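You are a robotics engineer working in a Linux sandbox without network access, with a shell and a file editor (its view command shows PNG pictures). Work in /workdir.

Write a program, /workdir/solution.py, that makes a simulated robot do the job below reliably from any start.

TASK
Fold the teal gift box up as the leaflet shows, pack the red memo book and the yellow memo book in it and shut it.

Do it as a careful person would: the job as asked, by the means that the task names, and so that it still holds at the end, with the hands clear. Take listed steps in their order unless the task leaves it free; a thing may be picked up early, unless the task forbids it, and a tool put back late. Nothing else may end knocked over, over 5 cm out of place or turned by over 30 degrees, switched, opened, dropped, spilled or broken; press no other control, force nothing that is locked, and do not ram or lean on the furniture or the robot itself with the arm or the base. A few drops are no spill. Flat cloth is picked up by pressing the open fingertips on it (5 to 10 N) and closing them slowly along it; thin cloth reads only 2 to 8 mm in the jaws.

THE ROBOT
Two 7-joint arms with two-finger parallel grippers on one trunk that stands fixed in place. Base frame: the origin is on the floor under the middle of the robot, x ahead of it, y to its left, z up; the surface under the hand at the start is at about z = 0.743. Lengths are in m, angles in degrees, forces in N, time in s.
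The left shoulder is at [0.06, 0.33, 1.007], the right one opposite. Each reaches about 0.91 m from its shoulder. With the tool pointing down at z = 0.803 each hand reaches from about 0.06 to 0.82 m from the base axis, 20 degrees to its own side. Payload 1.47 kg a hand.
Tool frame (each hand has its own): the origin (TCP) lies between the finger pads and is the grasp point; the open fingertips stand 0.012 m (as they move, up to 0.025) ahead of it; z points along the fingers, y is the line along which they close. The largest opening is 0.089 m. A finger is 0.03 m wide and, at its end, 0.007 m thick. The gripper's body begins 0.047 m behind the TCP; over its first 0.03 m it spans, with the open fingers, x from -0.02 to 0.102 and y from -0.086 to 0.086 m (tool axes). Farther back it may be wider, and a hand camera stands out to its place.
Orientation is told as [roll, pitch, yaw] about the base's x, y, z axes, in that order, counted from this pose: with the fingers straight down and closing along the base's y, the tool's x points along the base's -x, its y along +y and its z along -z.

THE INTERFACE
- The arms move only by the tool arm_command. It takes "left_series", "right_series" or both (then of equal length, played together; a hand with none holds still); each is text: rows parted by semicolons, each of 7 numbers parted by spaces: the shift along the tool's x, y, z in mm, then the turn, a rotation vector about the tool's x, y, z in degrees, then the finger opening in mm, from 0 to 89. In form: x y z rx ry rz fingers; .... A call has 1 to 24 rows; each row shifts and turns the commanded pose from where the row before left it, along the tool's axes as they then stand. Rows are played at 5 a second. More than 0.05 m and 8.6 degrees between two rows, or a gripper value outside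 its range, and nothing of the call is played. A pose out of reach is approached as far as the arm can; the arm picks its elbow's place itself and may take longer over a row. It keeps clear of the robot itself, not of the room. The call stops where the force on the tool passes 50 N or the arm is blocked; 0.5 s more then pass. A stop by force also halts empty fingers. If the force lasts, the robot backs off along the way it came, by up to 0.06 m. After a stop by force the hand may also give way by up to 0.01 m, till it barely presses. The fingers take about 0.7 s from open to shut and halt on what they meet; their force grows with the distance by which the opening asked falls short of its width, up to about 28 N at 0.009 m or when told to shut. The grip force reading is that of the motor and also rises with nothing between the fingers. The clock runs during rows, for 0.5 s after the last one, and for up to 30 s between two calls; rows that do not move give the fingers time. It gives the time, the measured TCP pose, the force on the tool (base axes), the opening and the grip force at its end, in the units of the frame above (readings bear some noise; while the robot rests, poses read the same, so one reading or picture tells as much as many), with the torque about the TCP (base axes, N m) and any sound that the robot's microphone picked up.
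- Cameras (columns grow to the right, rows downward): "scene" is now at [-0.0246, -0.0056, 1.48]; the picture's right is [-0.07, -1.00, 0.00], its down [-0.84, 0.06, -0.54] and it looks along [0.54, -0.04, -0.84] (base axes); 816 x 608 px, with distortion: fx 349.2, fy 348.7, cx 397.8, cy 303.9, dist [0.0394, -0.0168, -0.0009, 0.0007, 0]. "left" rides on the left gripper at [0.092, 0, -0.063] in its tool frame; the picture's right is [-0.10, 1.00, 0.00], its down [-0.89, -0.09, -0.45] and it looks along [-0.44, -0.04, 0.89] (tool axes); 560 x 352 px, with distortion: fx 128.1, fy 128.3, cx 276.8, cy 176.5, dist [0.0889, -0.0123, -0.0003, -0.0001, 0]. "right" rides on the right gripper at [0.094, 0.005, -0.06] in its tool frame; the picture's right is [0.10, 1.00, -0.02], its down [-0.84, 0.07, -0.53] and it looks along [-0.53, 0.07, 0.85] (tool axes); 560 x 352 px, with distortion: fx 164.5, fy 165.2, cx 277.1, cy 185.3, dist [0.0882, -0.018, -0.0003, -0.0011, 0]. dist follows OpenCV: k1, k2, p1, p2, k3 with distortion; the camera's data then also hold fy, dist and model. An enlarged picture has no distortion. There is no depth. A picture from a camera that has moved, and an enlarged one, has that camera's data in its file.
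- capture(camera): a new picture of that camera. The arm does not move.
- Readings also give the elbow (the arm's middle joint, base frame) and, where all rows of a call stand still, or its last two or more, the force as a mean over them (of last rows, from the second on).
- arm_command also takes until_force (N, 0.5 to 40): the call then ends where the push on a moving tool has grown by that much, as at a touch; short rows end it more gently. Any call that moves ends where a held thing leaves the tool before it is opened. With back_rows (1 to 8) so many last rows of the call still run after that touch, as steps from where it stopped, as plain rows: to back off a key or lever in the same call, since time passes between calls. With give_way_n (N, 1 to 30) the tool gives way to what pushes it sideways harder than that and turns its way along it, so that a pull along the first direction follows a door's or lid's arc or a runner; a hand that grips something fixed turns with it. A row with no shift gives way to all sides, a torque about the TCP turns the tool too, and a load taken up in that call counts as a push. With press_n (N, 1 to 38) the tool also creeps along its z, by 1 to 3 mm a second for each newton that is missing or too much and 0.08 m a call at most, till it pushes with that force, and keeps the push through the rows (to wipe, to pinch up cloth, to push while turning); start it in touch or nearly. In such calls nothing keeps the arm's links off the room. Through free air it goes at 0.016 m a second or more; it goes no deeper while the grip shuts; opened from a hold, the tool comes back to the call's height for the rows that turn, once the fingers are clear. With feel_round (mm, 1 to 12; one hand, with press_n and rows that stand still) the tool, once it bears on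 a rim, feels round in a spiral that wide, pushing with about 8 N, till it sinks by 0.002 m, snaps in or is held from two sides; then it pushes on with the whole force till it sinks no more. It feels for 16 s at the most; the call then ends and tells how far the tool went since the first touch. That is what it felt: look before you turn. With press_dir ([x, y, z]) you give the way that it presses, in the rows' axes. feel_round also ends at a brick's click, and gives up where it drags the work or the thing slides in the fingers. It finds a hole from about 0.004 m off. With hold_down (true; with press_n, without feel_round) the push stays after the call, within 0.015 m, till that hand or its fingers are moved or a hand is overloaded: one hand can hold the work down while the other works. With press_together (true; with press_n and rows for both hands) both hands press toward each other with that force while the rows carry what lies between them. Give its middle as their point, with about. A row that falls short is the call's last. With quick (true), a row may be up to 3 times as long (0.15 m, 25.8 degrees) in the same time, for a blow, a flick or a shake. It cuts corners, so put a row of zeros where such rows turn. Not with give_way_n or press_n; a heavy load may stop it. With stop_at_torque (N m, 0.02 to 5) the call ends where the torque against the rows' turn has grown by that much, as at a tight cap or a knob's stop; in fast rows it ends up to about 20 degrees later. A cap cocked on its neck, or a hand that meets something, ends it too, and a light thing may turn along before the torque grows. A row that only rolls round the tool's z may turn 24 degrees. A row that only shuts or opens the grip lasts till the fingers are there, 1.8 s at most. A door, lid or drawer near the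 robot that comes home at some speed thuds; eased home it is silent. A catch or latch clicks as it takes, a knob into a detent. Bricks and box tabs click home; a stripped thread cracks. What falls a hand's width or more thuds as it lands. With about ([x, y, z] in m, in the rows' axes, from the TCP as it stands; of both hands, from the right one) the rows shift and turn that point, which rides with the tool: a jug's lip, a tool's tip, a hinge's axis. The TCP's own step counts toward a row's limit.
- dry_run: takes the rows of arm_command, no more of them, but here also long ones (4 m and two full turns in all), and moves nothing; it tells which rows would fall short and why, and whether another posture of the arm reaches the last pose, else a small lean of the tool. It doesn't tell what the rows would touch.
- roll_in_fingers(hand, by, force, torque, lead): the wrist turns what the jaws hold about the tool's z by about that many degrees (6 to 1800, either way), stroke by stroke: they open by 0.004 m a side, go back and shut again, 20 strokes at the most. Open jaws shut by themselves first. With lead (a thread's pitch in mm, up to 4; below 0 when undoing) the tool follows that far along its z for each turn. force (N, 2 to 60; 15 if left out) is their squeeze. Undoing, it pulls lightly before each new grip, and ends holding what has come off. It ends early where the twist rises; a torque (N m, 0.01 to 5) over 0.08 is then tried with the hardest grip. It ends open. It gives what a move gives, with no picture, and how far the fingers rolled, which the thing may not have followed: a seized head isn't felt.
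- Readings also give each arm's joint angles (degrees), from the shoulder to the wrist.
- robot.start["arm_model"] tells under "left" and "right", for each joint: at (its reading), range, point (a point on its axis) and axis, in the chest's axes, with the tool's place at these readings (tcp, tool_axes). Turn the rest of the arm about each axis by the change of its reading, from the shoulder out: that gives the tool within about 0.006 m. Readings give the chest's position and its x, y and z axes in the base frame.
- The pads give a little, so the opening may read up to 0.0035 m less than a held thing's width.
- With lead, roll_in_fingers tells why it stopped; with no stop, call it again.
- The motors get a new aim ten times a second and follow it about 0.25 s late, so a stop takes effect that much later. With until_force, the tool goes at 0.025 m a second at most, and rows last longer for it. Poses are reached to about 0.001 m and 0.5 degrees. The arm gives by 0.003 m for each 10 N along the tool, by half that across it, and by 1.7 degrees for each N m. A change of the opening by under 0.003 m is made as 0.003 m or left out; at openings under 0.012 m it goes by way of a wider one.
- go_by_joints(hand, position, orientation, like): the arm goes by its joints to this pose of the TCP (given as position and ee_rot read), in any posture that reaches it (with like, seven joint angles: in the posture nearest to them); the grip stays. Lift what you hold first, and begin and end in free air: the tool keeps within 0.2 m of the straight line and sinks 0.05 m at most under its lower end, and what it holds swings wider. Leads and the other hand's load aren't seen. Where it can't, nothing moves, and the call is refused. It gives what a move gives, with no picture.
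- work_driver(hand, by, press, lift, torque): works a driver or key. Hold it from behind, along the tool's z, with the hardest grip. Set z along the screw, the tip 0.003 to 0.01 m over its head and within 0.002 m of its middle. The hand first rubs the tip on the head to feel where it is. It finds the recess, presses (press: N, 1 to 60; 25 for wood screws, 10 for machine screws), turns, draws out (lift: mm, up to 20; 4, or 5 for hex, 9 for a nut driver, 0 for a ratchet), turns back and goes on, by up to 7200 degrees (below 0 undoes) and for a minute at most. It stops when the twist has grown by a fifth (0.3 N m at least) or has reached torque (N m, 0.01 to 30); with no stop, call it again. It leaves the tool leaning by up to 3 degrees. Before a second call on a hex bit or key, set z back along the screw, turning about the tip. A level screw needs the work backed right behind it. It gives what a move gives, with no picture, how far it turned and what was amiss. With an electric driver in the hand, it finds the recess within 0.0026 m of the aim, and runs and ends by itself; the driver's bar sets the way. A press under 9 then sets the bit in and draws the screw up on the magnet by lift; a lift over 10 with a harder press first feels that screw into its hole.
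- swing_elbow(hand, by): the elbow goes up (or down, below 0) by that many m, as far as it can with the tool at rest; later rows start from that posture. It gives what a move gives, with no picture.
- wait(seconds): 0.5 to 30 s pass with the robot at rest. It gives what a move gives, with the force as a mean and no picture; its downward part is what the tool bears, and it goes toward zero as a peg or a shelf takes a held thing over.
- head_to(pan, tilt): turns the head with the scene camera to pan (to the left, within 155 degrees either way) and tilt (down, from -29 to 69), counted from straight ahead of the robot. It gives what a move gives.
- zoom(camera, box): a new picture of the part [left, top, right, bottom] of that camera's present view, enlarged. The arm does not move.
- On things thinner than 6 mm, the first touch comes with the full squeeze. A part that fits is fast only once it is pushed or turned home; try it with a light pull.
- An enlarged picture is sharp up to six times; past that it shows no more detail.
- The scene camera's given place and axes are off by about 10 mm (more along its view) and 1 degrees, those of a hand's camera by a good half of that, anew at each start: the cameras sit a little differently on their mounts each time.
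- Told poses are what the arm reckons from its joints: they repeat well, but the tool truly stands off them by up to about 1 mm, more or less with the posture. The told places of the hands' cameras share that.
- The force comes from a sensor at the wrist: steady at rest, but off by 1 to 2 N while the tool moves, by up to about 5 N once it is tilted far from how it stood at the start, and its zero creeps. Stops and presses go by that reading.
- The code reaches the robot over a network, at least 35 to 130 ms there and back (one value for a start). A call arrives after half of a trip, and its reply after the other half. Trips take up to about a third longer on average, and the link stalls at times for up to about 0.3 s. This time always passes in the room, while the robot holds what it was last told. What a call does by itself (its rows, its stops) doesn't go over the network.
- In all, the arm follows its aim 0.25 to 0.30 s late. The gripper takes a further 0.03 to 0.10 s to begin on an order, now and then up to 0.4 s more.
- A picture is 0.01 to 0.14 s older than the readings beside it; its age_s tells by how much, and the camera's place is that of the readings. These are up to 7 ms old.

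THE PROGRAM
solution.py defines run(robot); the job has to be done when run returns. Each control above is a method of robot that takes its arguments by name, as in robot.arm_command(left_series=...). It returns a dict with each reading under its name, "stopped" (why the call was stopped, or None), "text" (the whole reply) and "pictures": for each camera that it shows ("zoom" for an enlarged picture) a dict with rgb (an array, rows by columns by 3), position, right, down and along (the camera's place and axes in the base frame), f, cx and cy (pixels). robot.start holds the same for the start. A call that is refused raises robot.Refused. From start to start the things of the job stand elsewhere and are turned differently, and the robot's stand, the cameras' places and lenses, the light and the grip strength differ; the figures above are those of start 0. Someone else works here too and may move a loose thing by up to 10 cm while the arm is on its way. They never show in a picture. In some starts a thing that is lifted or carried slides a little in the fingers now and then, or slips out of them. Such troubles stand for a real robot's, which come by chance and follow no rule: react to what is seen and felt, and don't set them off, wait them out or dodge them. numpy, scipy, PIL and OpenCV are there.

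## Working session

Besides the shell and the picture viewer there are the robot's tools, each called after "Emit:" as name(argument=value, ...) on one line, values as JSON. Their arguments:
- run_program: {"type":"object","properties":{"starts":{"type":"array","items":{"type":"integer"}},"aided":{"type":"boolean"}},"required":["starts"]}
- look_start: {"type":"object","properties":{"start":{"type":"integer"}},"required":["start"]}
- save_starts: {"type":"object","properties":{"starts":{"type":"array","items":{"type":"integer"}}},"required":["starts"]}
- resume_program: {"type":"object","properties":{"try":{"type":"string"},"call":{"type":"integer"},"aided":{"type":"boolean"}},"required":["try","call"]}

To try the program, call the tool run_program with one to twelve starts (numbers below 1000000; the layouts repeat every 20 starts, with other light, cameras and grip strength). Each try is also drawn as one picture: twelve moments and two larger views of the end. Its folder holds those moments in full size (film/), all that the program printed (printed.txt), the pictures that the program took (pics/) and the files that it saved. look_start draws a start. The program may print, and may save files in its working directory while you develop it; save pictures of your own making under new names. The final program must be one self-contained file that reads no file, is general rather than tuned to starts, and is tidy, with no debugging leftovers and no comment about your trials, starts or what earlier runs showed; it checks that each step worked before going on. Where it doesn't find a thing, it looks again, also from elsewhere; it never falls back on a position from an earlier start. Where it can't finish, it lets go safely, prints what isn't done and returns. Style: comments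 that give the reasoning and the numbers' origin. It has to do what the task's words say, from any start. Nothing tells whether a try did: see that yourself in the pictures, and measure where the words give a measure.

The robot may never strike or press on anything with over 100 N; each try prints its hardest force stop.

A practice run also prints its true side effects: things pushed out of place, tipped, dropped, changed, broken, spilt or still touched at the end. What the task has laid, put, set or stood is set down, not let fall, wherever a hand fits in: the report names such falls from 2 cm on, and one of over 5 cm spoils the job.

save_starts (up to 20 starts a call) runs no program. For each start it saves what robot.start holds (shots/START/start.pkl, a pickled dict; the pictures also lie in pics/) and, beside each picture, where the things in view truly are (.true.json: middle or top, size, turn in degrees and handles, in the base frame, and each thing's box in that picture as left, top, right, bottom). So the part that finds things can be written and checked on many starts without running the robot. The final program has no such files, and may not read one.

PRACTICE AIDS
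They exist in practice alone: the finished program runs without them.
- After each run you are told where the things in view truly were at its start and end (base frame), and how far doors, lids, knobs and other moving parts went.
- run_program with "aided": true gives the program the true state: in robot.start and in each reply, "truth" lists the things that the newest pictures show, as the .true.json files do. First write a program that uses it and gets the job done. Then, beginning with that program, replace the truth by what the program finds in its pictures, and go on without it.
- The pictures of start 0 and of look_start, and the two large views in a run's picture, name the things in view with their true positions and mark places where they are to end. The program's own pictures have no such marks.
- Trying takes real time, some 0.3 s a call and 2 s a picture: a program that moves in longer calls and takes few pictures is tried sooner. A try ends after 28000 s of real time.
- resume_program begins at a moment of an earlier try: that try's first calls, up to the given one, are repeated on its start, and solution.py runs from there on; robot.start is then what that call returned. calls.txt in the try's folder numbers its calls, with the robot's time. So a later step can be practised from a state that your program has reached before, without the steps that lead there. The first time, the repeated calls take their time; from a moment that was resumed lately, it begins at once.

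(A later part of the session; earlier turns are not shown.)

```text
truly, at the start (base frame, m): teal gift box middle [0.362, 0.015, 0.744], turned -87.0 degrees; red memo book middle [0.327, -0.273, 0.761], turned 62.0 degrees; teal gift box inside top [0.366, 0.015, 0.745], turned -87.0 degrees; yellow memo book middle [0.445, -0.293, 0.761], turned 119.0 degrees; stock board middle [0.385, -0.271, 0.748], turned -102.0 degrees; teal gift box back wall middle [0.444, 0.019, 0.744], turned to -0.0 degrees (shut 90.0, open 0.0); teal gift box right inner wall middle [0.37, -0.155, 0.744], turned to 0.0 degrees (shut 90.0, open 0.0); teal gift box left outer wall middle [0.356, 0.124, 0.744], turned to -0.0 degrees (shut 90.0, open 0.0); teal gift box left back ear middle [0.437, 0.121, 0.744], turned to 0.0 degrees (shut 90.0, open 0.0); teal gift box front wall middle [0.28, 0.011, 0.744], turned to 0.0 degrees (shut 90.0, open 0.0); teal gift box right back ear middle [0.447, -0.082, 0.744], turned to 0.0 degrees (shut 90.0, open 0.0); teal gift box right outer wall middle [0.367, -0.094, 0.744], turned to -0.0 degrees (shut 90.0, open 0.0); teal gift box right wall top middle [0.369, -0.125, 0.744], turned to 0.0 degrees (shut 90.0, open 0.0); teal gift box left wall top middle [0.355, 0.155, 0.744], turned to 0.0 degrees (shut 90.0, open 0.0); teal gift box lid middle [0.524, 0.023, 0.744], turned to -0.0 degrees (shut 90.0, open 0.0); teal gift box left front ear middle [0.276, 0.113, 0.744], turned to -0.0 degrees (shut 90.0, open 0.0)
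truly, at the end (base frame, m): teal gift box middle [0.423, 0.089, 0.744], turned -95.0 degrees; red memo book middle [0.424, 0.089, 0.753], turned 85.0 degrees; teal gift box inside top [0.427, 0.088, 0.745], turned -95.0 degrees; yellow memo book middle [0.426, 0.089, 0.769], turned -95.0 degrees; stock board middle [0.385, -0.271, 0.748], turned -102.0 degrees; teal gift box right wall top middle [0.417, 0.01, 0.801], turned to 91.8 degrees (shut 90.0, open 0.0); teal gift box right outer wall middle [0.417, 0.008, 0.773], turned to 89.6 degrees (shut 90.0, open 0.0); teal gift box right inner wall middle [0.417, 0.013, 0.773], turned to 88.1 degrees (shut 90.0, open 0.0); teal gift box right front ear middle [0.387, 0.013, 0.771], turned to 89.5 degrees (shut 90.0, open 0.0); teal gift box right back ear middle [0.447, 0.008, 0.771], turned to 89.5 degrees (shut 90.0, open 0.0); teal gift box right lid wing middle [0.418, 0.021, 0.778], turned to 102.5 degrees (shut 90.0, open 0.0); teal gift box left wall top middle [0.43, 0.167, 0.801], turned to 94.8 degrees (shut 90.0, open 0.0); teal gift box left outer wall middle [0.43, 0.169, 0.773], turned to 89.6 degrees (shut 90.0, open 0.0); teal gift box left front ear middle [0.399, 0.17, 0.771], turned to 89.5 degrees (shut 90.0, open 0.0); teal gift box left inner wall middle [0.43, 0.165, 0.773], turned to 85.0 degrees (shut 90.0, open 0.0); teal gift box left back ear middle [0.459, 0.165, 0.771], turned to 89.5 degrees (shut 90.0, open 0.0)
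truly, parts that move: teal gift box back wall turns from 90 (shut) to 0 (open) degrees: -0 at the start, -0 to 142.2 on the way, 91.1 at the end; teal gift box right inner wall turns from 90 (shut) to 0 (open) degrees: 0 at the start, -1.5 to 95.9 on the way, 88.1 at the end; teal gift box left outer wall turns from 90 (shut) to 0 (open) degrees: -0 at the start, -2.1 to 94.2 on the way, 89.6 at the end; teal gift box left back ear turns from 90 (shut) to 0 (open) degrees: 0 at the start, 0 to 137.3 on the way, 89.5 at the end; teal gift box front wall turns from 90 (shut) to 0 (open) degrees: 0 at the start, -58.2 to 145.6 on the way, 89.4 at the end; teal gift box right back ear turns from 90 (shut) to 0 (open) degrees: 0 at the start, -0.8 to 137.5 on the way, 89.5 at the end; teal gift box right outer wall turns from 90 (shut) to 0 (open) degrees: -0 at the start, -2.1 to 90.5 on the way, 89.6 at the end; teal gift box right wall top turns from 90 (shut) to 0 (open) degrees: 0 at the start, -1.4 to 104 on the way, 91.8 at the end

start 73405: the program ran to its end; ended at 714 s after 284 calls; force stops 0; side effects: none; picture: runs/083_start73405/film.png
truly, at the start (base frame, m): teal gift box middle [0.396, 0.057, 0.746], turned -112.0 degrees; red memo book middle [0.535, -0.161, 0.763], turned 20.0 degrees; teal gift box inside top [0.4, 0.056, 0.747], turned -112.0 degrees; yellow memo book middle [0.489, -0.253, 0.762], turned 35.0 degrees; teal gift box left outer wall middle [0.437, 0.159, 0.746], turned to -0.0 degrees (shut 90.0, open 0.0); teal gift box left wall top middle [0.448, 0.188, 0.746], turned to 0.0 degrees (shut 90.0, open 0.0); teal gift box left inner wall middle [0.46, 0.216, 0.746], turned to 0.0 degrees (shut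 90.0, open 0.0); teal gift box left back ear middle [0.508, 0.122, 0.746], turned to -0.0 degrees (shut 90.0, open 0.0); teal gift box left front ear middle [0.359, 0.182, 0.746], turned to 0.0 degrees (shut 90.0, open 0.0); teal gift box back wall middle [0.472, 0.027, 0.746], turned to -0.0 degrees (shut 90.0, open 0.0); teal gift box front wall middle [0.32, 0.088, 0.746], turned to 0.0 degrees (shut 90.0, open 0.0); teal gift box left lid wing middle [0.583, 0.083, 0.746], turned to -0.0 degrees (shut 90.0, open 0.0); stock board middle [0.52, -0.193, 0.75], turned -29.0 degrees; teal gift box lid middle [0.547, -0.004, 0.746], turned to -0.1 degrees (shut 90.0, open 0.0); teal gift box right inner wall middle [0.332, -0.101, 0.746], turned to 0.0 degrees (shut 90.0, open 0.0); teal gift box right back ear middle [0.432, -0.067, 0.746], turned to -0.0 degrees (shut 90.0, open 0.0)
truly, at the end (base frame, m): teal gift box middle [0.422, 0.109, 0.746], turned -89.0 degrees; red memo book middle [0.422, 0.109, 0.755], turned 91.0 degrees; teal gift box inside top [0.426, 0.109, 0.747], turned -89.0 degrees; yellow memo book middle [0.423, 0.109, 0.771], turned 91.0 degrees; stock board middle [0.523, -0.193, 0.749], turned -30.0 degrees; teal gift box right wall top middle [0.423, 0.03, 0.803], turned to 90.6 degrees (shut 90.0, open 0.0); teal gift box right outer wall middle [0.423, 0.028, 0.775], turned to 89.6 degrees (shut 90.0, open 0.0); teal gift box right front ear middle [0.393, 0.03, 0.773], turned to 89.5 degrees (shut 90.0, open 0.0); teal gift box right inner wall middle [0.423, 0.033, 0.775], turned to 89.4 degrees (shut 90.0, open 0.0); teal gift box right back ear middle [0.453, 0.031, 0.773], turned to 89.5 degrees (shut 90.0, open 0.0); teal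 gift box left wall top middle [0.42, 0.188, 0.803], turned to 93.5 degrees (shut 90.0, open 0.0); teal gift box right lid wing middle [0.423, 0.041, 0.78], turned to 102.4 degrees (shut 90.0, open 0.0); teal gift box left outer wall middle [0.42, 0.19, 0.775], turned to 89.5 degrees (shut 90.0, open 0.0); teal gift box left front ear middle [0.389, 0.187, 0.773], turned to 89.5 degrees (shut 90.0, open 0.0); teal gift box left inner wall middle [0.42, 0.185, 0.775], turned to 85.8 degrees (shut 90.0, open 0.0); teal gift box left back ear middle [0.45, 0.188, 0.773], turned to 89.5 degrees (shut 90.0, open 0.0)
truly, parts that move: teal gift box left outer wall turns from 90 (shut) to 0 (open) degrees: -0 at the start, -1.8 to 93.8 on the way, 89.5 at the end; teal gift box left wall top turns from 90 (shut) to 0 (open) degrees: 0 at the start, -0.4 to 94.6 on the way, 93.5 at the end; teal gift box left inner wall turns from 90 (shut) to 0 (open) degrees: 0 at the start, 0 to 100.6 on the way, 85.8 at the end; teal gift box left back ear turns from 90 (shut) to 0 (open) degrees: -0 at the start, -0 to 138 on the way, 89.5 at the end; teal gift box left front ear turns from 90 (shut) to 0 (open) degrees: 0 at the start, -10.9 to 144.2 on the way, 89.5 at the end; teal gift box back wall turns from 90 (shut) to 0 (open) degrees: -0 at the start, -0 to 142 on the way, 89.4 at the end; teal gift box front wall turns from 90 (shut) to 0 (open) degrees: 0 at the start, -57.7 to 146.3 on the way, 89.4 at the end; teal gift box left lid wing turns from 90 (shut) to 0 (open) degrees: -0 at the start, -2 to 171.4 on the way, 101.9 at the end

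start 900011: the program ran to its end; ended at 129 s after 52 calls; force stops 0; side effects: none; picture: runs/083_start900011/film.png
truly, at the start (base frame, m): teal gift box middle [0.306, 0.186, 0.747], turned -120.0 degrees; red memo book middle [0.483, -0.111, 0.764], turned 125.0 degrees; teal gift box inside top [0.31, 0.184, 0.748], turned -120.0 degrees; yellow memo book middle [0.369, -0.1, 0.764], turned -43.0 degrees; teal gift box left back ear middle [0.426, 0.235, 0.747], turned to 0.0 degrees (shut 90.0, open 0.0); teal gift box left lid wing middle [0.495, 0.187, 0.747], turned to 0.0 degrees (shut 90.0, open 0.0); teal gift box left wall top middle [0.375, 0.308, 0.747], turned to 0.0 degrees (shut 90.0, open 0.0); teal gift box left inner wall middle [0.39, 0.335, 0.747], turned to 0.0 degrees (shut 90.0, open 0.0); teal gift box left outer wall middle [0.36, 0.282, 0.747], turned to -0.0 degrees (shut 90.0, open 0.0); teal gift box back wall middle [0.377, 0.146, 0.747], turned to -0.0 degrees (shut 90.0, open 0.0); teal gift box lid middle [0.448, 0.106, 0.747], turned to -0.0 degrees (shut 90.0, open 0.0); teal gift box left front ear middle [0.286, 0.315, 0.747], turned to -0.0 degrees (shut 90.0, open 0.0); teal gift box tuck flap middle [0.515, 0.068, 0.747], turned to -0.0 degrees (shut 90.0, open 0.0); stock board middle [0.438, -0.111, 0.751], turned 86.0 degrees; teal gift box front wall middle [0.235, 0.227, 0.747], turned to 0.0 degrees (shut 90.0, open 0.0); gift box leaflet middle [0.759, 0.171, 0.879], turned -84.0 degrees
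truly, at the end (base frame, m): teal gift box middle [0.258, 0.236, 0.747], turned -118.0 degrees; red memo book middle [0.483, -0.111, 0.764], turned 125.0 degrees; teal gift box inside top [0.261, 0.234, 0.748], turned -118.0 degrees; yellow memo book middle [0.369, -0.1, 0.764], turned -43.0 degrees; teal gift box right outer wall middle [0.207, 0.139, 0.747], turned to -0.0 degrees (shut 90.0, open 0.0); teal gift box right back ear middle [0.282, 0.109, 0.747], turned to 0.0 degrees (shut 90.0, open 0.0); teal gift box right wall top middle [0.193, 0.112, 0.747], turned to -0.1 degrees (shut 90.0, open 0.0); teal gift box back wall middle [0.33, 0.198, 0.747], turned to -0.0 degrees (shut 90.0, open 0.0); teal gift box right inner wall middle [0.179, 0.085, 0.747], turned to 0.1 degrees (shut 90.0, open 0.0); teal gift box right front ear middle [0.139, 0.183, 0.747], turned to 0.0 degrees (shut 90.0, open 0.0); teal gift box front wall middle [0.185, 0.274, 0.747], turned to 0.0 degrees (shut 90.0, open 0.0); teal gift box right lid wing middle [0.36, 0.077, 0.747], turned to 0.0 degrees (shut 90.0, open 0.0); teal gift box lid middle [0.402, 0.16, 0.747], turned to 0.0 degrees (shut 90.0, open 0.0); teal gift box left outer wall middle [0.309, 0.333, 0.747], turned to -0.0 degrees (shut 90.0, open 0.0); teal gift box left back ear middle [0.376, 0.289, 0.747], turned to 0.0 degrees (shut 90.0, open 0.0); teal gift box left front ear middle [0.234, 0.364, 0.747], turned to 0.0 degrees (shut 90.0, open 0.0)
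truly, parts that move: teal gift box left back ear turns from 90 (shut) to 0 (open) degrees: 0 at the start, 0 to 0 on the way, 0 at the end; teal gift box left lid wing turns from 90 (shut) to 0 (open) degrees: 0 at the start, 0 to 0 on the way, 0 at the end; teal gift box left wall top turns from 90 (shut) to 0 (open) degrees: 0 at the start, -0.4 to 0 on the way, -0.1 at the end; teal gift box left inner wall turns from 90 (shut) to 0 (open) degrees: 0 at the start, 0 to 0.4 on the way, 0.1 at the end; teal gift box left outer wall turns from 90 (shut) to 0 (open) degrees: -0 at the start, -0 to -0 on the way, -0 at the end; teal gift box back wall turns from 90 (shut) to 0 (open) degrees: -0 at the start, -0 to -0 on the way, -0 at the end; teal gift box lid turns from 90 (shut) to 0 (open) degrees: -0 at the start, -0 to -0 on the way, 0 at the end; teal gift box left front ear turns from 90 (shut) to 0 (open) degrees: -0 at the start, -0 to -0 on the way, 0 at the end
Stopped because the arm stopped: out of reach. Not done: lay out, raise front, crease back, crease front, fold ear, raise side, roll side, pack, fold wing, fold tuck, shut.

start 31337: the program ran to its end; ended at 710 s after 275 calls; force stops 0; side effects: none; picture: runs/083_start31337/film.png
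truly, at the start (base frame, m): teal gift box middle [0.339, 0.141, 0.746], turned -95.0 degrees; red memo book middle [0.393, -0.153, 0.761], turned 126.0 degrees; teal gift box inside top [0.343, 0.14, 0.747], turned -95.0 degrees; yellow memo book middle [0.498, -0.172, 0.761], turned -24.0 degrees; stock board middle [0.452, -0.16, 0.749], turned 84.0 degrees; teal gift box left lid wing middle [0.51, 0.22, 0.746], turned to 0.0 degrees (shut 90.0, open 0.0); teal gift box left back ear middle [0.427, 0.235, 0.746], turned to 0.0 degrees (shut 90.0, open 0.0); teal gift box lid middle [0.501, 0.127, 0.746], turned to -0.0 degrees (shut 90.0, open 0.0); teal gift box back wall middle [0.42, 0.134, 0.746], turned to -0.0 degrees (shut 90.0, open 0.0); teal gift box tuck flap middle [0.578, 0.12, 0.746], turned to -0.0 degrees (shut 90.0, open 0.0); teal gift box left outer wall middle [0.348, 0.25, 0.746], turned to -0.0 degrees (shut 90.0, open 0.0); teal gift box left wall top middle [0.35, 0.28, 0.746], turned to 0.0 degrees (shut 90.0, open 0.0); gift box leaflet middle [0.737, 0.15, 0.877], turned -95.0 degrees; paste tub middle [0.731, -0.263, 0.786], turned -70.0 degrees; teal gift box left inner wall middle [0.353, 0.311, 0.746], turned to 0.0 degrees (shut 90.0, open 0.0); teal gift box right lid wing middle [0.494, 0.033, 0.746], turned to 0.0 degrees (shut 90.0, open 0.0)
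truly, at the end (base frame, m): teal gift box middle [0.389, 0.119, 0.746], turned -94.0 degrees; red memo book middle [0.393, 0.12, 0.754], turned -94.0 degrees; teal gift box inside top [0.393, 0.119, 0.747], turned -94.0 degrees; yellow memo book middle [0.39, 0.119, 0.77], turned 86.0 degrees; stock board middle [0.452, -0.16, 0.749], turned 84.0 degrees; teal gift box right wall top middle [0.384, 0.04, 0.803], turned to 94.1 degrees (shut 90.0, open 0.0); teal gift box right outer wall middle [0.384, 0.038, 0.774], turned to 89.6 degrees (shut 90.0, open 0.0); teal gift box right inner wall middle [0.384, 0.043, 0.774], turned to 85.8 degrees (shut 90.0, open 0.0); teal gift box right front ear middle [0.354, 0.043, 0.773], turned to 89.5 degrees (shut 90.0, open 0.0); teal gift box right back ear middle [0.414, 0.038, 0.772], turned to 89.5 degrees (shut 90.0, open 0.0); teal gift box left wall top middle [0.395, 0.198, 0.803], turned to 88.9 degrees (shut 90.0, open 0.0); teal gift box right lid wing middle [0.385, 0.051, 0.78], turned to 102.5 degrees (shut 90.0, open 0.0); teal gift box left outer wall middle [0.395, 0.2, 0.774], turned to 89.5 degrees (shut 90.0, open 0.0); teal gift box left front ear middle [0.365, 0.199, 0.773], turned to 89.5 degrees (shut 90.0, open 0.0); teal gift box left inner wall middle [0.395, 0.195, 0.775], turned to 90.3 degrees (shut 90.0, open 0.0); teal gift box left back ear middle [0.425, 0.195, 0.772], turned to 89.5 degrees (shut 90.0, open 0.0)
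truly, parts that move: teal gift box left lid wing turns from 90 (shut) to 0 (open) degrees: 0 at the start, -2.4 to 170.7 on the way, 101.6 at the end; teal gift box left back ear turns from 90 (shut) to 0 (open) degrees: 0 at the start, 0 to 135.5 on the way, 89.5 at the end; teal gift box lid turns from 90 (shut) to 0 (open) degrees: -0 at the start, -8.3 to 91.5 on the way, 91.5 at the end; teal gift box back wall turns from 90 (shut) to 0 (open) degrees: -0 at the start, -0 to 142.4 on the way, 89.9 at the end; teal gift box tuck flap turns from 90 (shut) to 0 (open) degrees: -0 at the start, -0 to 114 on the way, 88.1 at the end; teal gift box left outer wall turns from 90 (shut) to 0 (open) degrees: -0 at the start, -2.1 to 94.2 on the way, 89.5 at the end; teal gift box left wall top turns from 90 (shut) to 0 (open) degrees: 0 at the start, -0.4 to 89.5 on the way, 88.9 at the end; teal gift box left inner wall turns from 90 (shut) to 0 (open) degrees: 0 at the start, 0 to 103 on the way, 90.3 at the end
```

```bash
cd /workdir && ls && ls runs 2>/dev/null | tail -30; ls -d */ | head -50; wc -l src/*.py solution.py
```

```text
__pycache__
arm.py
build.sh
c0.txt
c1.txt
cal.py
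cal2.py
cal3.py
cal4.py
col.py
df.py
ed.py
exp
fp.py
fp0.txt
fp1.txt
geo0.py
layouts.pkl
lg.py
mc.py
mk.sh
mklay.py
mock.py
mont.py
out.sh
pics
reach.py
rect0.py
res.py
runs
shots
sm.py
solution.py
solution_080.py
src
src_bak074
src_bak075
src_bak080
src_precomment
start0
surveys.pkl
t1.py
t2.py
t3.py
t4.py
t5.py
t6.py
t_out.py
top.py
tv.py
077_start105
077_start118
078_start100
079_start118
080_start108
080_start110
080_start112
080_start114
080_start115
080_start116
080_start117
080_start119
080_start120
080_start125
080_start131
080_start138
081_start116
082_start117
083_start121
083_start122
083_start123
083_start124
083_start126
083_start127
083_start129
083_start133
083_start31337
083_start52116
083_start73405
083_start900011
__pycache__/
exp/
pics/
runs/
shots/
src/
src_bak074/
src_bak075/
src_bak080/
src_precomment/
start0/
    91 src/a_geom.py
   106 src/b_box.py
   220 src/c_arms.py
   290 src/d_eyes.py
   129 src/d_look.py
   832 src/e_job.py
   148 src/lib0.py
    80 src/z_dev.py
  1668 solution.py
  3564 total
```

```bash
cd /workdir; cat df.py; cat build.sh
```

```text
# df.py RUN: where an unaided run's calls differ from a logged clean one
import sys,glob,pickle,difflib
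ref=pickle.load(open('runs/077_start100/log.pkl','rb'))['calls']; a=''.join(c['control'][0] for c in ref)
for d in sorted(glob.glob('runs/'+sys.argv[1]+'*')):
    b=''.join(l.split()[3][0] for l in open(d+'/calls.txt'))
    print(d[-3:],[(j1+1,b[j1:j2],ref[min(i1,len(ref)-1)]['where'][0].split(':')[0]) for t,i1,i2,j1,j2 in difflib.SequenceMatcher(None,a,b,autojunk=False).get_opcodes() if t!='equal' and j2-j1>2])
#!/bin/bash
cd /workdir; cat src/a_geom.py src/b_box.py src/c_arms.py src/d_eyes.py src/d_look.py src/e_job.py > solution.py
if [ "$1" = dev ]; then shift; cat src/z_dev.py "$@" >> solution.py; fi; python3 -m py_compile solution.py
```

```bash
cd /workdir && cat src/a_geom.py src/b_box.py src/c_arms.py
```

```text
"""Fold the teal gift box (a roll-end mailer), pack two memo books and shut it.

The folds follow the leaflet: front and back wall, the four ears, the outer
side walls, the inner walls rolled in till their tabs click, the lid's wings
and tuck flap, the lid.  The books go in as soon as the tray stands, because
folded wings hang over it and would keep the hand out.

The blank is light and slides, so one hand always holds it while the other
folds.  A jointed model of the blank is fitted to a picture after each step;
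that gives the box's place and each crease's angle, and so tells whether the
step worked.  A step that did not is done again from what is seen.

Lengths are in mm, angles in degrees, forces in N; a pose is a 4 x 4 matrix.
"""
import re
from contextlib import suppress

import cv2
import numpy as np
from scipy.spatial.transform import Rotation

X, Y, Z = np.eye(3)
LEFT, RIGHT = 1, -1       # the sign of y on that side
SIDE = {LEFT: 'left', RIGHT: 'right'}
inv = np.linalg.inv


class Trouble(Exception):
    """Something did not go as planned; the text says what."""


def check(fine, otherwise):
    if not fine:
        raise Trouble(otherwise)


# ---------------------------------------------------------------- geometry

def unit(vector):
    vector = np.asarray(vector, float)
    return vector / (np.linalg.norm(vector, axis=-1, keepdims=True) + 1e-12)


def cos_sin(angle):
    return np.cos(np.radians(angle)), np.sin(np.radians(angle))


def pose(rotation=np.eye(3), position=(0, 0, 0)):
    matrix = np.eye(4)
    matrix[:3, :3], matrix[:3, 3] = rotation, position
    return matrix


def shift(x=0.0, y=0.0, z=0.0):
    return pose(position=(x, y, z))


def turn(vector, about=(0, 0, 0)):
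    """The turn by a rotation vector about a point."""
    rotation = cv2.Rodrigues(np.radians(np.asarray(vector, float)))[0]
    return pose(rotation, about - rotation @ about)


def level(x, y, z, heading):
    """The frame of a thing that lies level."""
    return shift(x, y, z) @ turn(heading * Z)


def heading_of(frame):
    return np.degrees(np.arctan2(frame[1, 0], frame[0, 0]))


def rotation_vector(frame):
    return Rotation.from_matrix(frame[:3, :3]).as_rotvec(degrees=True)


def apply(frame, points):
    return np.asarray(points, float) @ frame[:3, :3].T + frame[:3, 3]


def apart(first, second):
    """The distance and the angle between two poses."""
    between = inv(first) @ second
    return np.linalg.norm(between[:3, 3]), np.linalg.norm(rotation_vector(between))


def sweep(start, end, step=5):
    """Even steps from start to end, both included."""
    return np.linspace(start, end, int(np.ceil(abs(end - start) / step)) + 1)


# ---------------------------------------------------------------- the blank
# Box frame: the origin is on the table under the middle of the box's floor,
# u (x) points to the lid, v (y) to the left.  The cut was measured in an
# enlarged, rectified picture of the flat blank.

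CARD = 1.8                # thickness
HALF_U = 53.6             # creases of the front and back wall
HALF_V = 80.7             # creases of the outer side walls
WALL = 56.7               # height of the front and back wall
EAR_V = 78.3              # creases of the ears
RIDGE_V = 138.0           # the ridge, a narrow strip on top of a side wall, begins
INNER_V = 142.8           # ... and ends, where the inner wall begins
FLAP_V = 198.0            # free edge of the inner wall
LID = 104.7               # depth of the lid
WING_V = 72.5             # creases of the lid's wings
RIM_U = HALF_U + WALL     # crease of the lid
TUCK_U = RIM_U + LID      # crease of the tuck flap


def cut_blank():
    """Each panel's parent and corners, anticlockwise, beginning with its crease."""
    def whole(*half):
        """A panel on the middle line, from its left half."""
        corners = [(u, -v) for u, v in half] + list(half[::-1])
        return corners[-1:] + corners[:-1]

    def mirrored(corners, u, v):
        """The same panel at another end or side, still anticlockwise from its crease."""
        corners = np.array(corners) * (u, v)
        return corners if u * v > 0 else np.roll(corners[::-1], 2, axis=0)

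    def strip(half, near, far):
        return [(-half, near), (half, near), (half, far), (-half, far)]

    wall = [(HALF_U, EAR_V), (RIM_U, EAR_V)]
    notch = [(RIM_U, 11), (RIM_U - 6.5, 9), (RIM_U - 10.5, 3.5)]
    tuck = [(TUCK_U, 68.3), (244.5, 68.3), (255.5, 65.4), (263.6, 57.3), (266.5, 46.3)]
    ear = [(55.5, EAR_V), (108.5, EAR_V), (107, 103), (93, 127), (59.5, 127), (55.5, 123)]
    wing = [(113.4, WING_V), (210.3, WING_V), (193.3, 121.3), (156.6, 121.3), (138, 109.4),
            (124.4, 96.6), (117.4, 86.4)]
    inner = [(-51, INNER_V), (51, INNER_V), (48.5, FLAP_V), (-48.5, FLAP_V)]
    panels = {'floor': (None, strip(HALF_U, -HALF_V, HALF_V)),
              'front': ('floor', mirrored(whole(*wall, *notch), -1, 1)),
              'back': ('floor', whole(*wall)),
              'lid': ('back', whole((RIM_U, WING_V), (TUCK_U, WING_V))),
              'tuck': ('lid', whole(*tuck))}
    for side, name in SIDE.items():
        for part, parent, end, corners in (
                ('front ear', 'front', -1, ear), ('back ear', 'back', 1, ear),
                ('wing', 'lid', 1, wing),
                ('outer', 'floor', 1, strip(54.3, HALF_V, RIDGE_V)),
                ('ridge', name + ' outer', 1, strip(51, RIDGE_V, INNER_V)),
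                ('inner', name + ' ridge', 1, inner)):
            panels[f'{name} {part}'] = (parent, mirrored(corners, end, side))
    return {name: (parent, np.array(corners, float)) for name, (parent, corners) in panels.items()}


PANELS = cut_blank()


def panel_frames(state):
    """For each panel, the pose that takes its middle plane from the flat blank to its place.

    A state holds the box's x, y, z and heading, and each crease's angle under
    its panel's name: 0 is flat, 90 is folded as in the finished box.
    """
    frames = {'floor': level(state['x'], state['y'], state['z'] + CARD / 2, state['heading'])}
    for name, (parent, corners) in PANELS.items():
        if parent:
            start, end = np.c_[corners[:2], [0, 0]]
            frames[name] = frames[parent] @ turn(unit(end - start) * state[name], start)
    return frames


def draw_chart():
    """The flat blank at two pixels a mm, each panel filled with its index."""
    chart = np.full((1200, 1200), -1, np.int16)
    for index, (_, corners) in enumerate(PANELS.values()):
        cv2.fillPoly(chart, [np.rint(corners * 2 + 600).astype(np.int32)], index)
    return chart


CHART = draw_chart()


def panel_at(points):
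    """The index of the panel at these points of the flat blank, or -1 beside it."""
    cells = np.clip(np.rint(points * 2 + 600), 0, 1199).astype(int)
    return CHART[cells[..., 1], cells[..., 0]]


def sample_edges():
    """Points every 5 mm round each panel: its index, the point and the outward normal."""
    samples = []
    for index, (_, corners) in enumerate(PANELS.values()):
        for start, along in zip(corners, np.roll(corners, -1, axis=0) - corners):
            count = round(np.linalg.norm(along) / 5)
            samples += [(index, start + along * (n + 0.5) / count, unit([along[1], -along[0]]))
                        for n in range(count)]
    return map(np.array, zip(*samples))


EDGE_PANEL, EDGE_POINT, EDGE_NORMAL = sample_edges()
EDGE_IS_CUT = panel_at(EDGE_POINT + EDGE_NORMAL) < 0      # as against a crease


# ---------------------------------------------------------------- the arms

DOWN = pose(np.diag([-1.0, 1.0, -1.0]))       # the tool at roll, pitch, yaw 0
HALF_FINGER = 15.0                            # a finger is 30 mm wide
SHOULDER = np.array([60, 330, 1007])          # the left one, as the robot's data give it
WRIST = 270.0                                 # behind the TCP, by the arm model
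POSTURE = [0, -25, -23, 129, -10, 74, -138]   # joints with the elbow up and the wrist well bent


def tip_ahead(opening):
    """How far the fingertips stand ahead of the TCP.

    They swing on 55 mm links: 12 mm when wide open, 24 mm when shut.
    """
    return np.sqrt(55 ** 2 - (opening / 2 - 9) ** 2) - 30


def attitude(lean_x, lean_y, camera):
    """The tool pointing down with its camera toward a heading, then leant over."""
    return turn([lean_x, lean_y, 0]) @ turn((camera + 180) * Z) @ DOWN


class Hand:
    """One arm.  A waypoint is a pair: the TCP's pose and the finger opening.

    Rows add to the pose last commanded, not to the one measured, so that pose
    is kept as aim.
    """

    def __init__(self, rig, side):
        self.rig, self.side, self.name = rig, side, SIDE[side]
        self.aim, self.opening = self.pose(), min(89.0, self.width())

    def pose(self):
        reading = self.rig.reading
        rotation = Rotation.from_euler('xyz', reading[self.name + '_ee_rot'], degrees=True)
        return pose(rotation.as_matrix(), np.array(reading[self.name + '_position']) * 1000) @ DOWN

    def width(self):
        return self.rig.reading[self.name + '_gripper_width'] * 1000

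    def force(self):
        return np.array(self.rig.reading[self.name + '_wrist_force'])

    def tip(self, edge=0):
        """Where the fingertips are; for edge, see at."""
        return apply(self.pose(), [edge * HALF_FINGER, 0, tip_ahead(self.width())])

    def from_shoulder(self, point):
        return point - SHOULDER * (1, self.side, 1)

    def slack(self, tool):
        """By how much a pose lies within easy reach.

        By the arm model, the elbow keeps clear of both its stops while the
        wrist is 230 to 700 mm from the shoulder.
        """
        distance = np.linalg.norm(self.from_shoulder(apply(tool, -WRIST * Z)))
        return min(distance - 230, 700 - distance)

    def reaches(self, tool):
        return self.slack(tool) > 0

    def is_wound_up(self):
        """The robot places the elbow itself, and may let it wander toward the joints' limits.

        That shows as an elbow half an upper arm off the upright plane through
        shoulder and wrist, or as a first joint past 100 of its 175 degrees.
        """
        reading = self.rig.reading
        across = unit(np.cross(Z, self.from_shoulder(apply(self.pose(), -WRIST * Z))))
        swing = across @ self.from_shoulder(np.array(reading[self.name + '_elbow']) * 1000)
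        return abs(swing) > 150 or abs(reading[self.name + '_joint angles'][0]) > 100

    def at(self, frame, point, camera=0, lean=0, toward=90, opening=0, edge=0):
        """The waypoint that puts the fingertips at a point of a level frame.

        It is written for the left hand and mirrored for the right one, so y and
        a heading of 90 mean "to this hand's own side".  camera is the heading of
        the hand's camera side and toward that of its lean; edge 1 or -1 takes
        the tip's edge on or opposite the camera side instead of its middle.
        """
        cos, sin = cos_sin(self.side * toward)
        tool = attitude(-sin * lean, cos * lean, self.side * camera)
        back = shift(-edge * HALF_FINGER, 0, -tip_ahead(opening))
        return frame @ shift(point[0], self.side * point[1], point[2]) @ tool @ back, opening

    def moved(self, by):
        """The present waypoint, shifted along the base's axes."""
        return shift(*by) @ self.aim, self.opening

    def angles(self, tool):
        """The inverse of attitude.

        The camera's heading is cut behind the hand's outer side, where the
        wrist's range ends, so that turns always take the way that it can go.
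        """
        axis = np.cross(-Z, tool[:3, 2])
        lean = unit(axis) * np.degrees(np.arctan2(np.linalg.norm(axis), -tool[2, 2]))
        camera = (self.side * heading_of(turn(-lean) @ tool) + 230) % 360 - 230
        return np.array([lean[0], lean[1], self.side * camera])

    def rows(self, way, step):
        """The way cut into rows of at most step mm and 8 of the 8.6 degrees allowed."""
        rows, (start, opened) = [], (self.aim, self.opening)
        for end, opening in way:
            first = np.r_[start[:3, 3], self.angles(start), opened]
            change = np.r_[end[:3, 3], self.angles(end), opening] - first
            count = max(np.linalg.norm(change[:3]) / step, apart(start, end)[1] / 7.6,
                        np.linalg.norm(change[3:6]) / 8, 1)
            for part in np.linspace(0, 1, int(count + 0.999) + 1)[1:]:
                row = first + part * change
                rows.append((shift(*row[:3]) @ attitude(*row[3:6]), row[6]))
            start, opened = end, opening
        return rows

    def series(self, rows):
        """Rows as text.  The robot rounds to 0.1, so each row makes up for the one before."""
        lines = []
        for target, self.opening in rows:
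            change = inv(self.aim) @ target
            move, spin = change[:3, 3], rotation_vector(change)
            limit = max(1, np.linalg.norm(move) / 49, np.linalg.norm(spin) / 8.5)
            move, spin = (move / limit).round(1), (spin / limit).round(1)
            lines.append(' '.join(f'{number:.1f}' for number in (*move, *spin, self.opening)))
            self.aim = self.aim @ shift(*move) @ turn(spin)
        return '; '.join(lines)

    def go(self, *way, **options):
        return self.rig.move({self: way}, **options)

    def unwind(self, tool):
        """Go to a pose in free air and arrive in the working posture."""
        orientation = Rotation.from_matrix((tool @ DOWN)[:3, :3]).as_euler('xyz', degrees=True)
        self.rig.call('go_by_joints', hand=self.name, position=(tool[:3, 3] / 1000).tolist(),
                      orientation=orientation.tolist(), like=POSTURE)
        self.aim = self.pose()

    def grip(self, *openings):
        """One row for each opening; repeats give the fingers time."""
        self.go(*[(self.aim, opening) for opening in openings])

    def touch_down(self, depth, force=2):
        """Sink at 7.5 mm a second, as a stop comes 0.3 s late; True if something was touched."""
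        return self.go(self.moved(-depth * Z), step=1.5, until_force=force)

    def press_down(self, force, brace=0):
        """Press and keep pressing while the other hand works.

        The loaded arm bends away from its shoulder and drags at the card with
        all the friction that the table has.  So the hand then draws back, by
        its stiffness, till it feels only the force brace.
        """
        free, down = self.force(), (self.aim[:3, :3].T @ -Z).tolist()
        back, stiffness = np.zeros(3), 1.0 if self.opening else 1.5       # N a mm; open fingers are softer
        for _ in range(2):
            self.go(*[self.moved(back * part) for part in (0.3, 0.7, 1, 1)],
                    press_n=force, hold_down=True, press_dir=down)
            self.aim = self.pose()
            back = (self.force() - free - brace) * (1, 1, 0) / stiffness

    def lift(self, height):
        """Rise from a press, after which the robot's aim is not the one last told."""
        self.aim = self.pose()
        self.go(self.moved(height * Z), step=10)
        self.aim = self.pose()


class Rig:
    """The robot: its two hands, its latest readings and the clicks it has heard."""

    def __init__(self, robot):
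        self.robot, self.reading, self.clicks = robot, robot.start, 0
        self.hands = {side: Hand(self, side) for side in SIDE}

    def call(self, control, **arguments):
        try:
            reply = getattr(self.robot, control)(**arguments)
        except self.robot.Refused as refusal:
            for hand in self.hands.values():
                hand.aim = hand.pose()
            raise Trouble(f'{control} was refused: {refusal}') from refusal
        if 'left_position' in reply:
            self.reading = reply
        for heard in re.findall(r'heard:(.*)', reply['text']):
            self.clicks += heard.count('click')
        return reply

    def wait(self, seconds):
        self.call('wait', seconds=seconds)

    def move(self, ways, step=30, **options):
        """Play the hands' ways together, 24 rows a call; True if until_force ended the move."""
        plans = {hand: hand.rows(way, step) for hand, way in ways.items()}
        length = max(map(len, plans.values()))
        for rows in plans.values():
            rows += rows[-1:] * (length - len(rows))
        done = alarms = 0
        while done < length:
            series = {hand.name + '_series': hand.series(rows[done:done + 24])
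                      for hand, rows in plans.items()}
            reply = self.call('arm_command', **series, **options)
            why = reply['stopped'] or ('out of reach' if 'out of reach' in reply['text'] else '')
            if not why:
                done += 24
                continue
            for hand in plans:
                hand.aim = hand.pose()      # as the robot does after a stop
            if 'as much as was asked' in why:
                return True
            # The alarm for a lost load also sounds when a hand merely stops
            # pressing, so go on; whoever carries something checks the grip.
            alarms += 1
            if 'held thing' not in why or alarms > 3:
                raise Trouble(f'the arm stopped: {why}')
            row = re.search(r'row (\d+)', why)
            done = min(length - 1, done + (int(row.group(1)) - 1 if row else 23))
        return False
```

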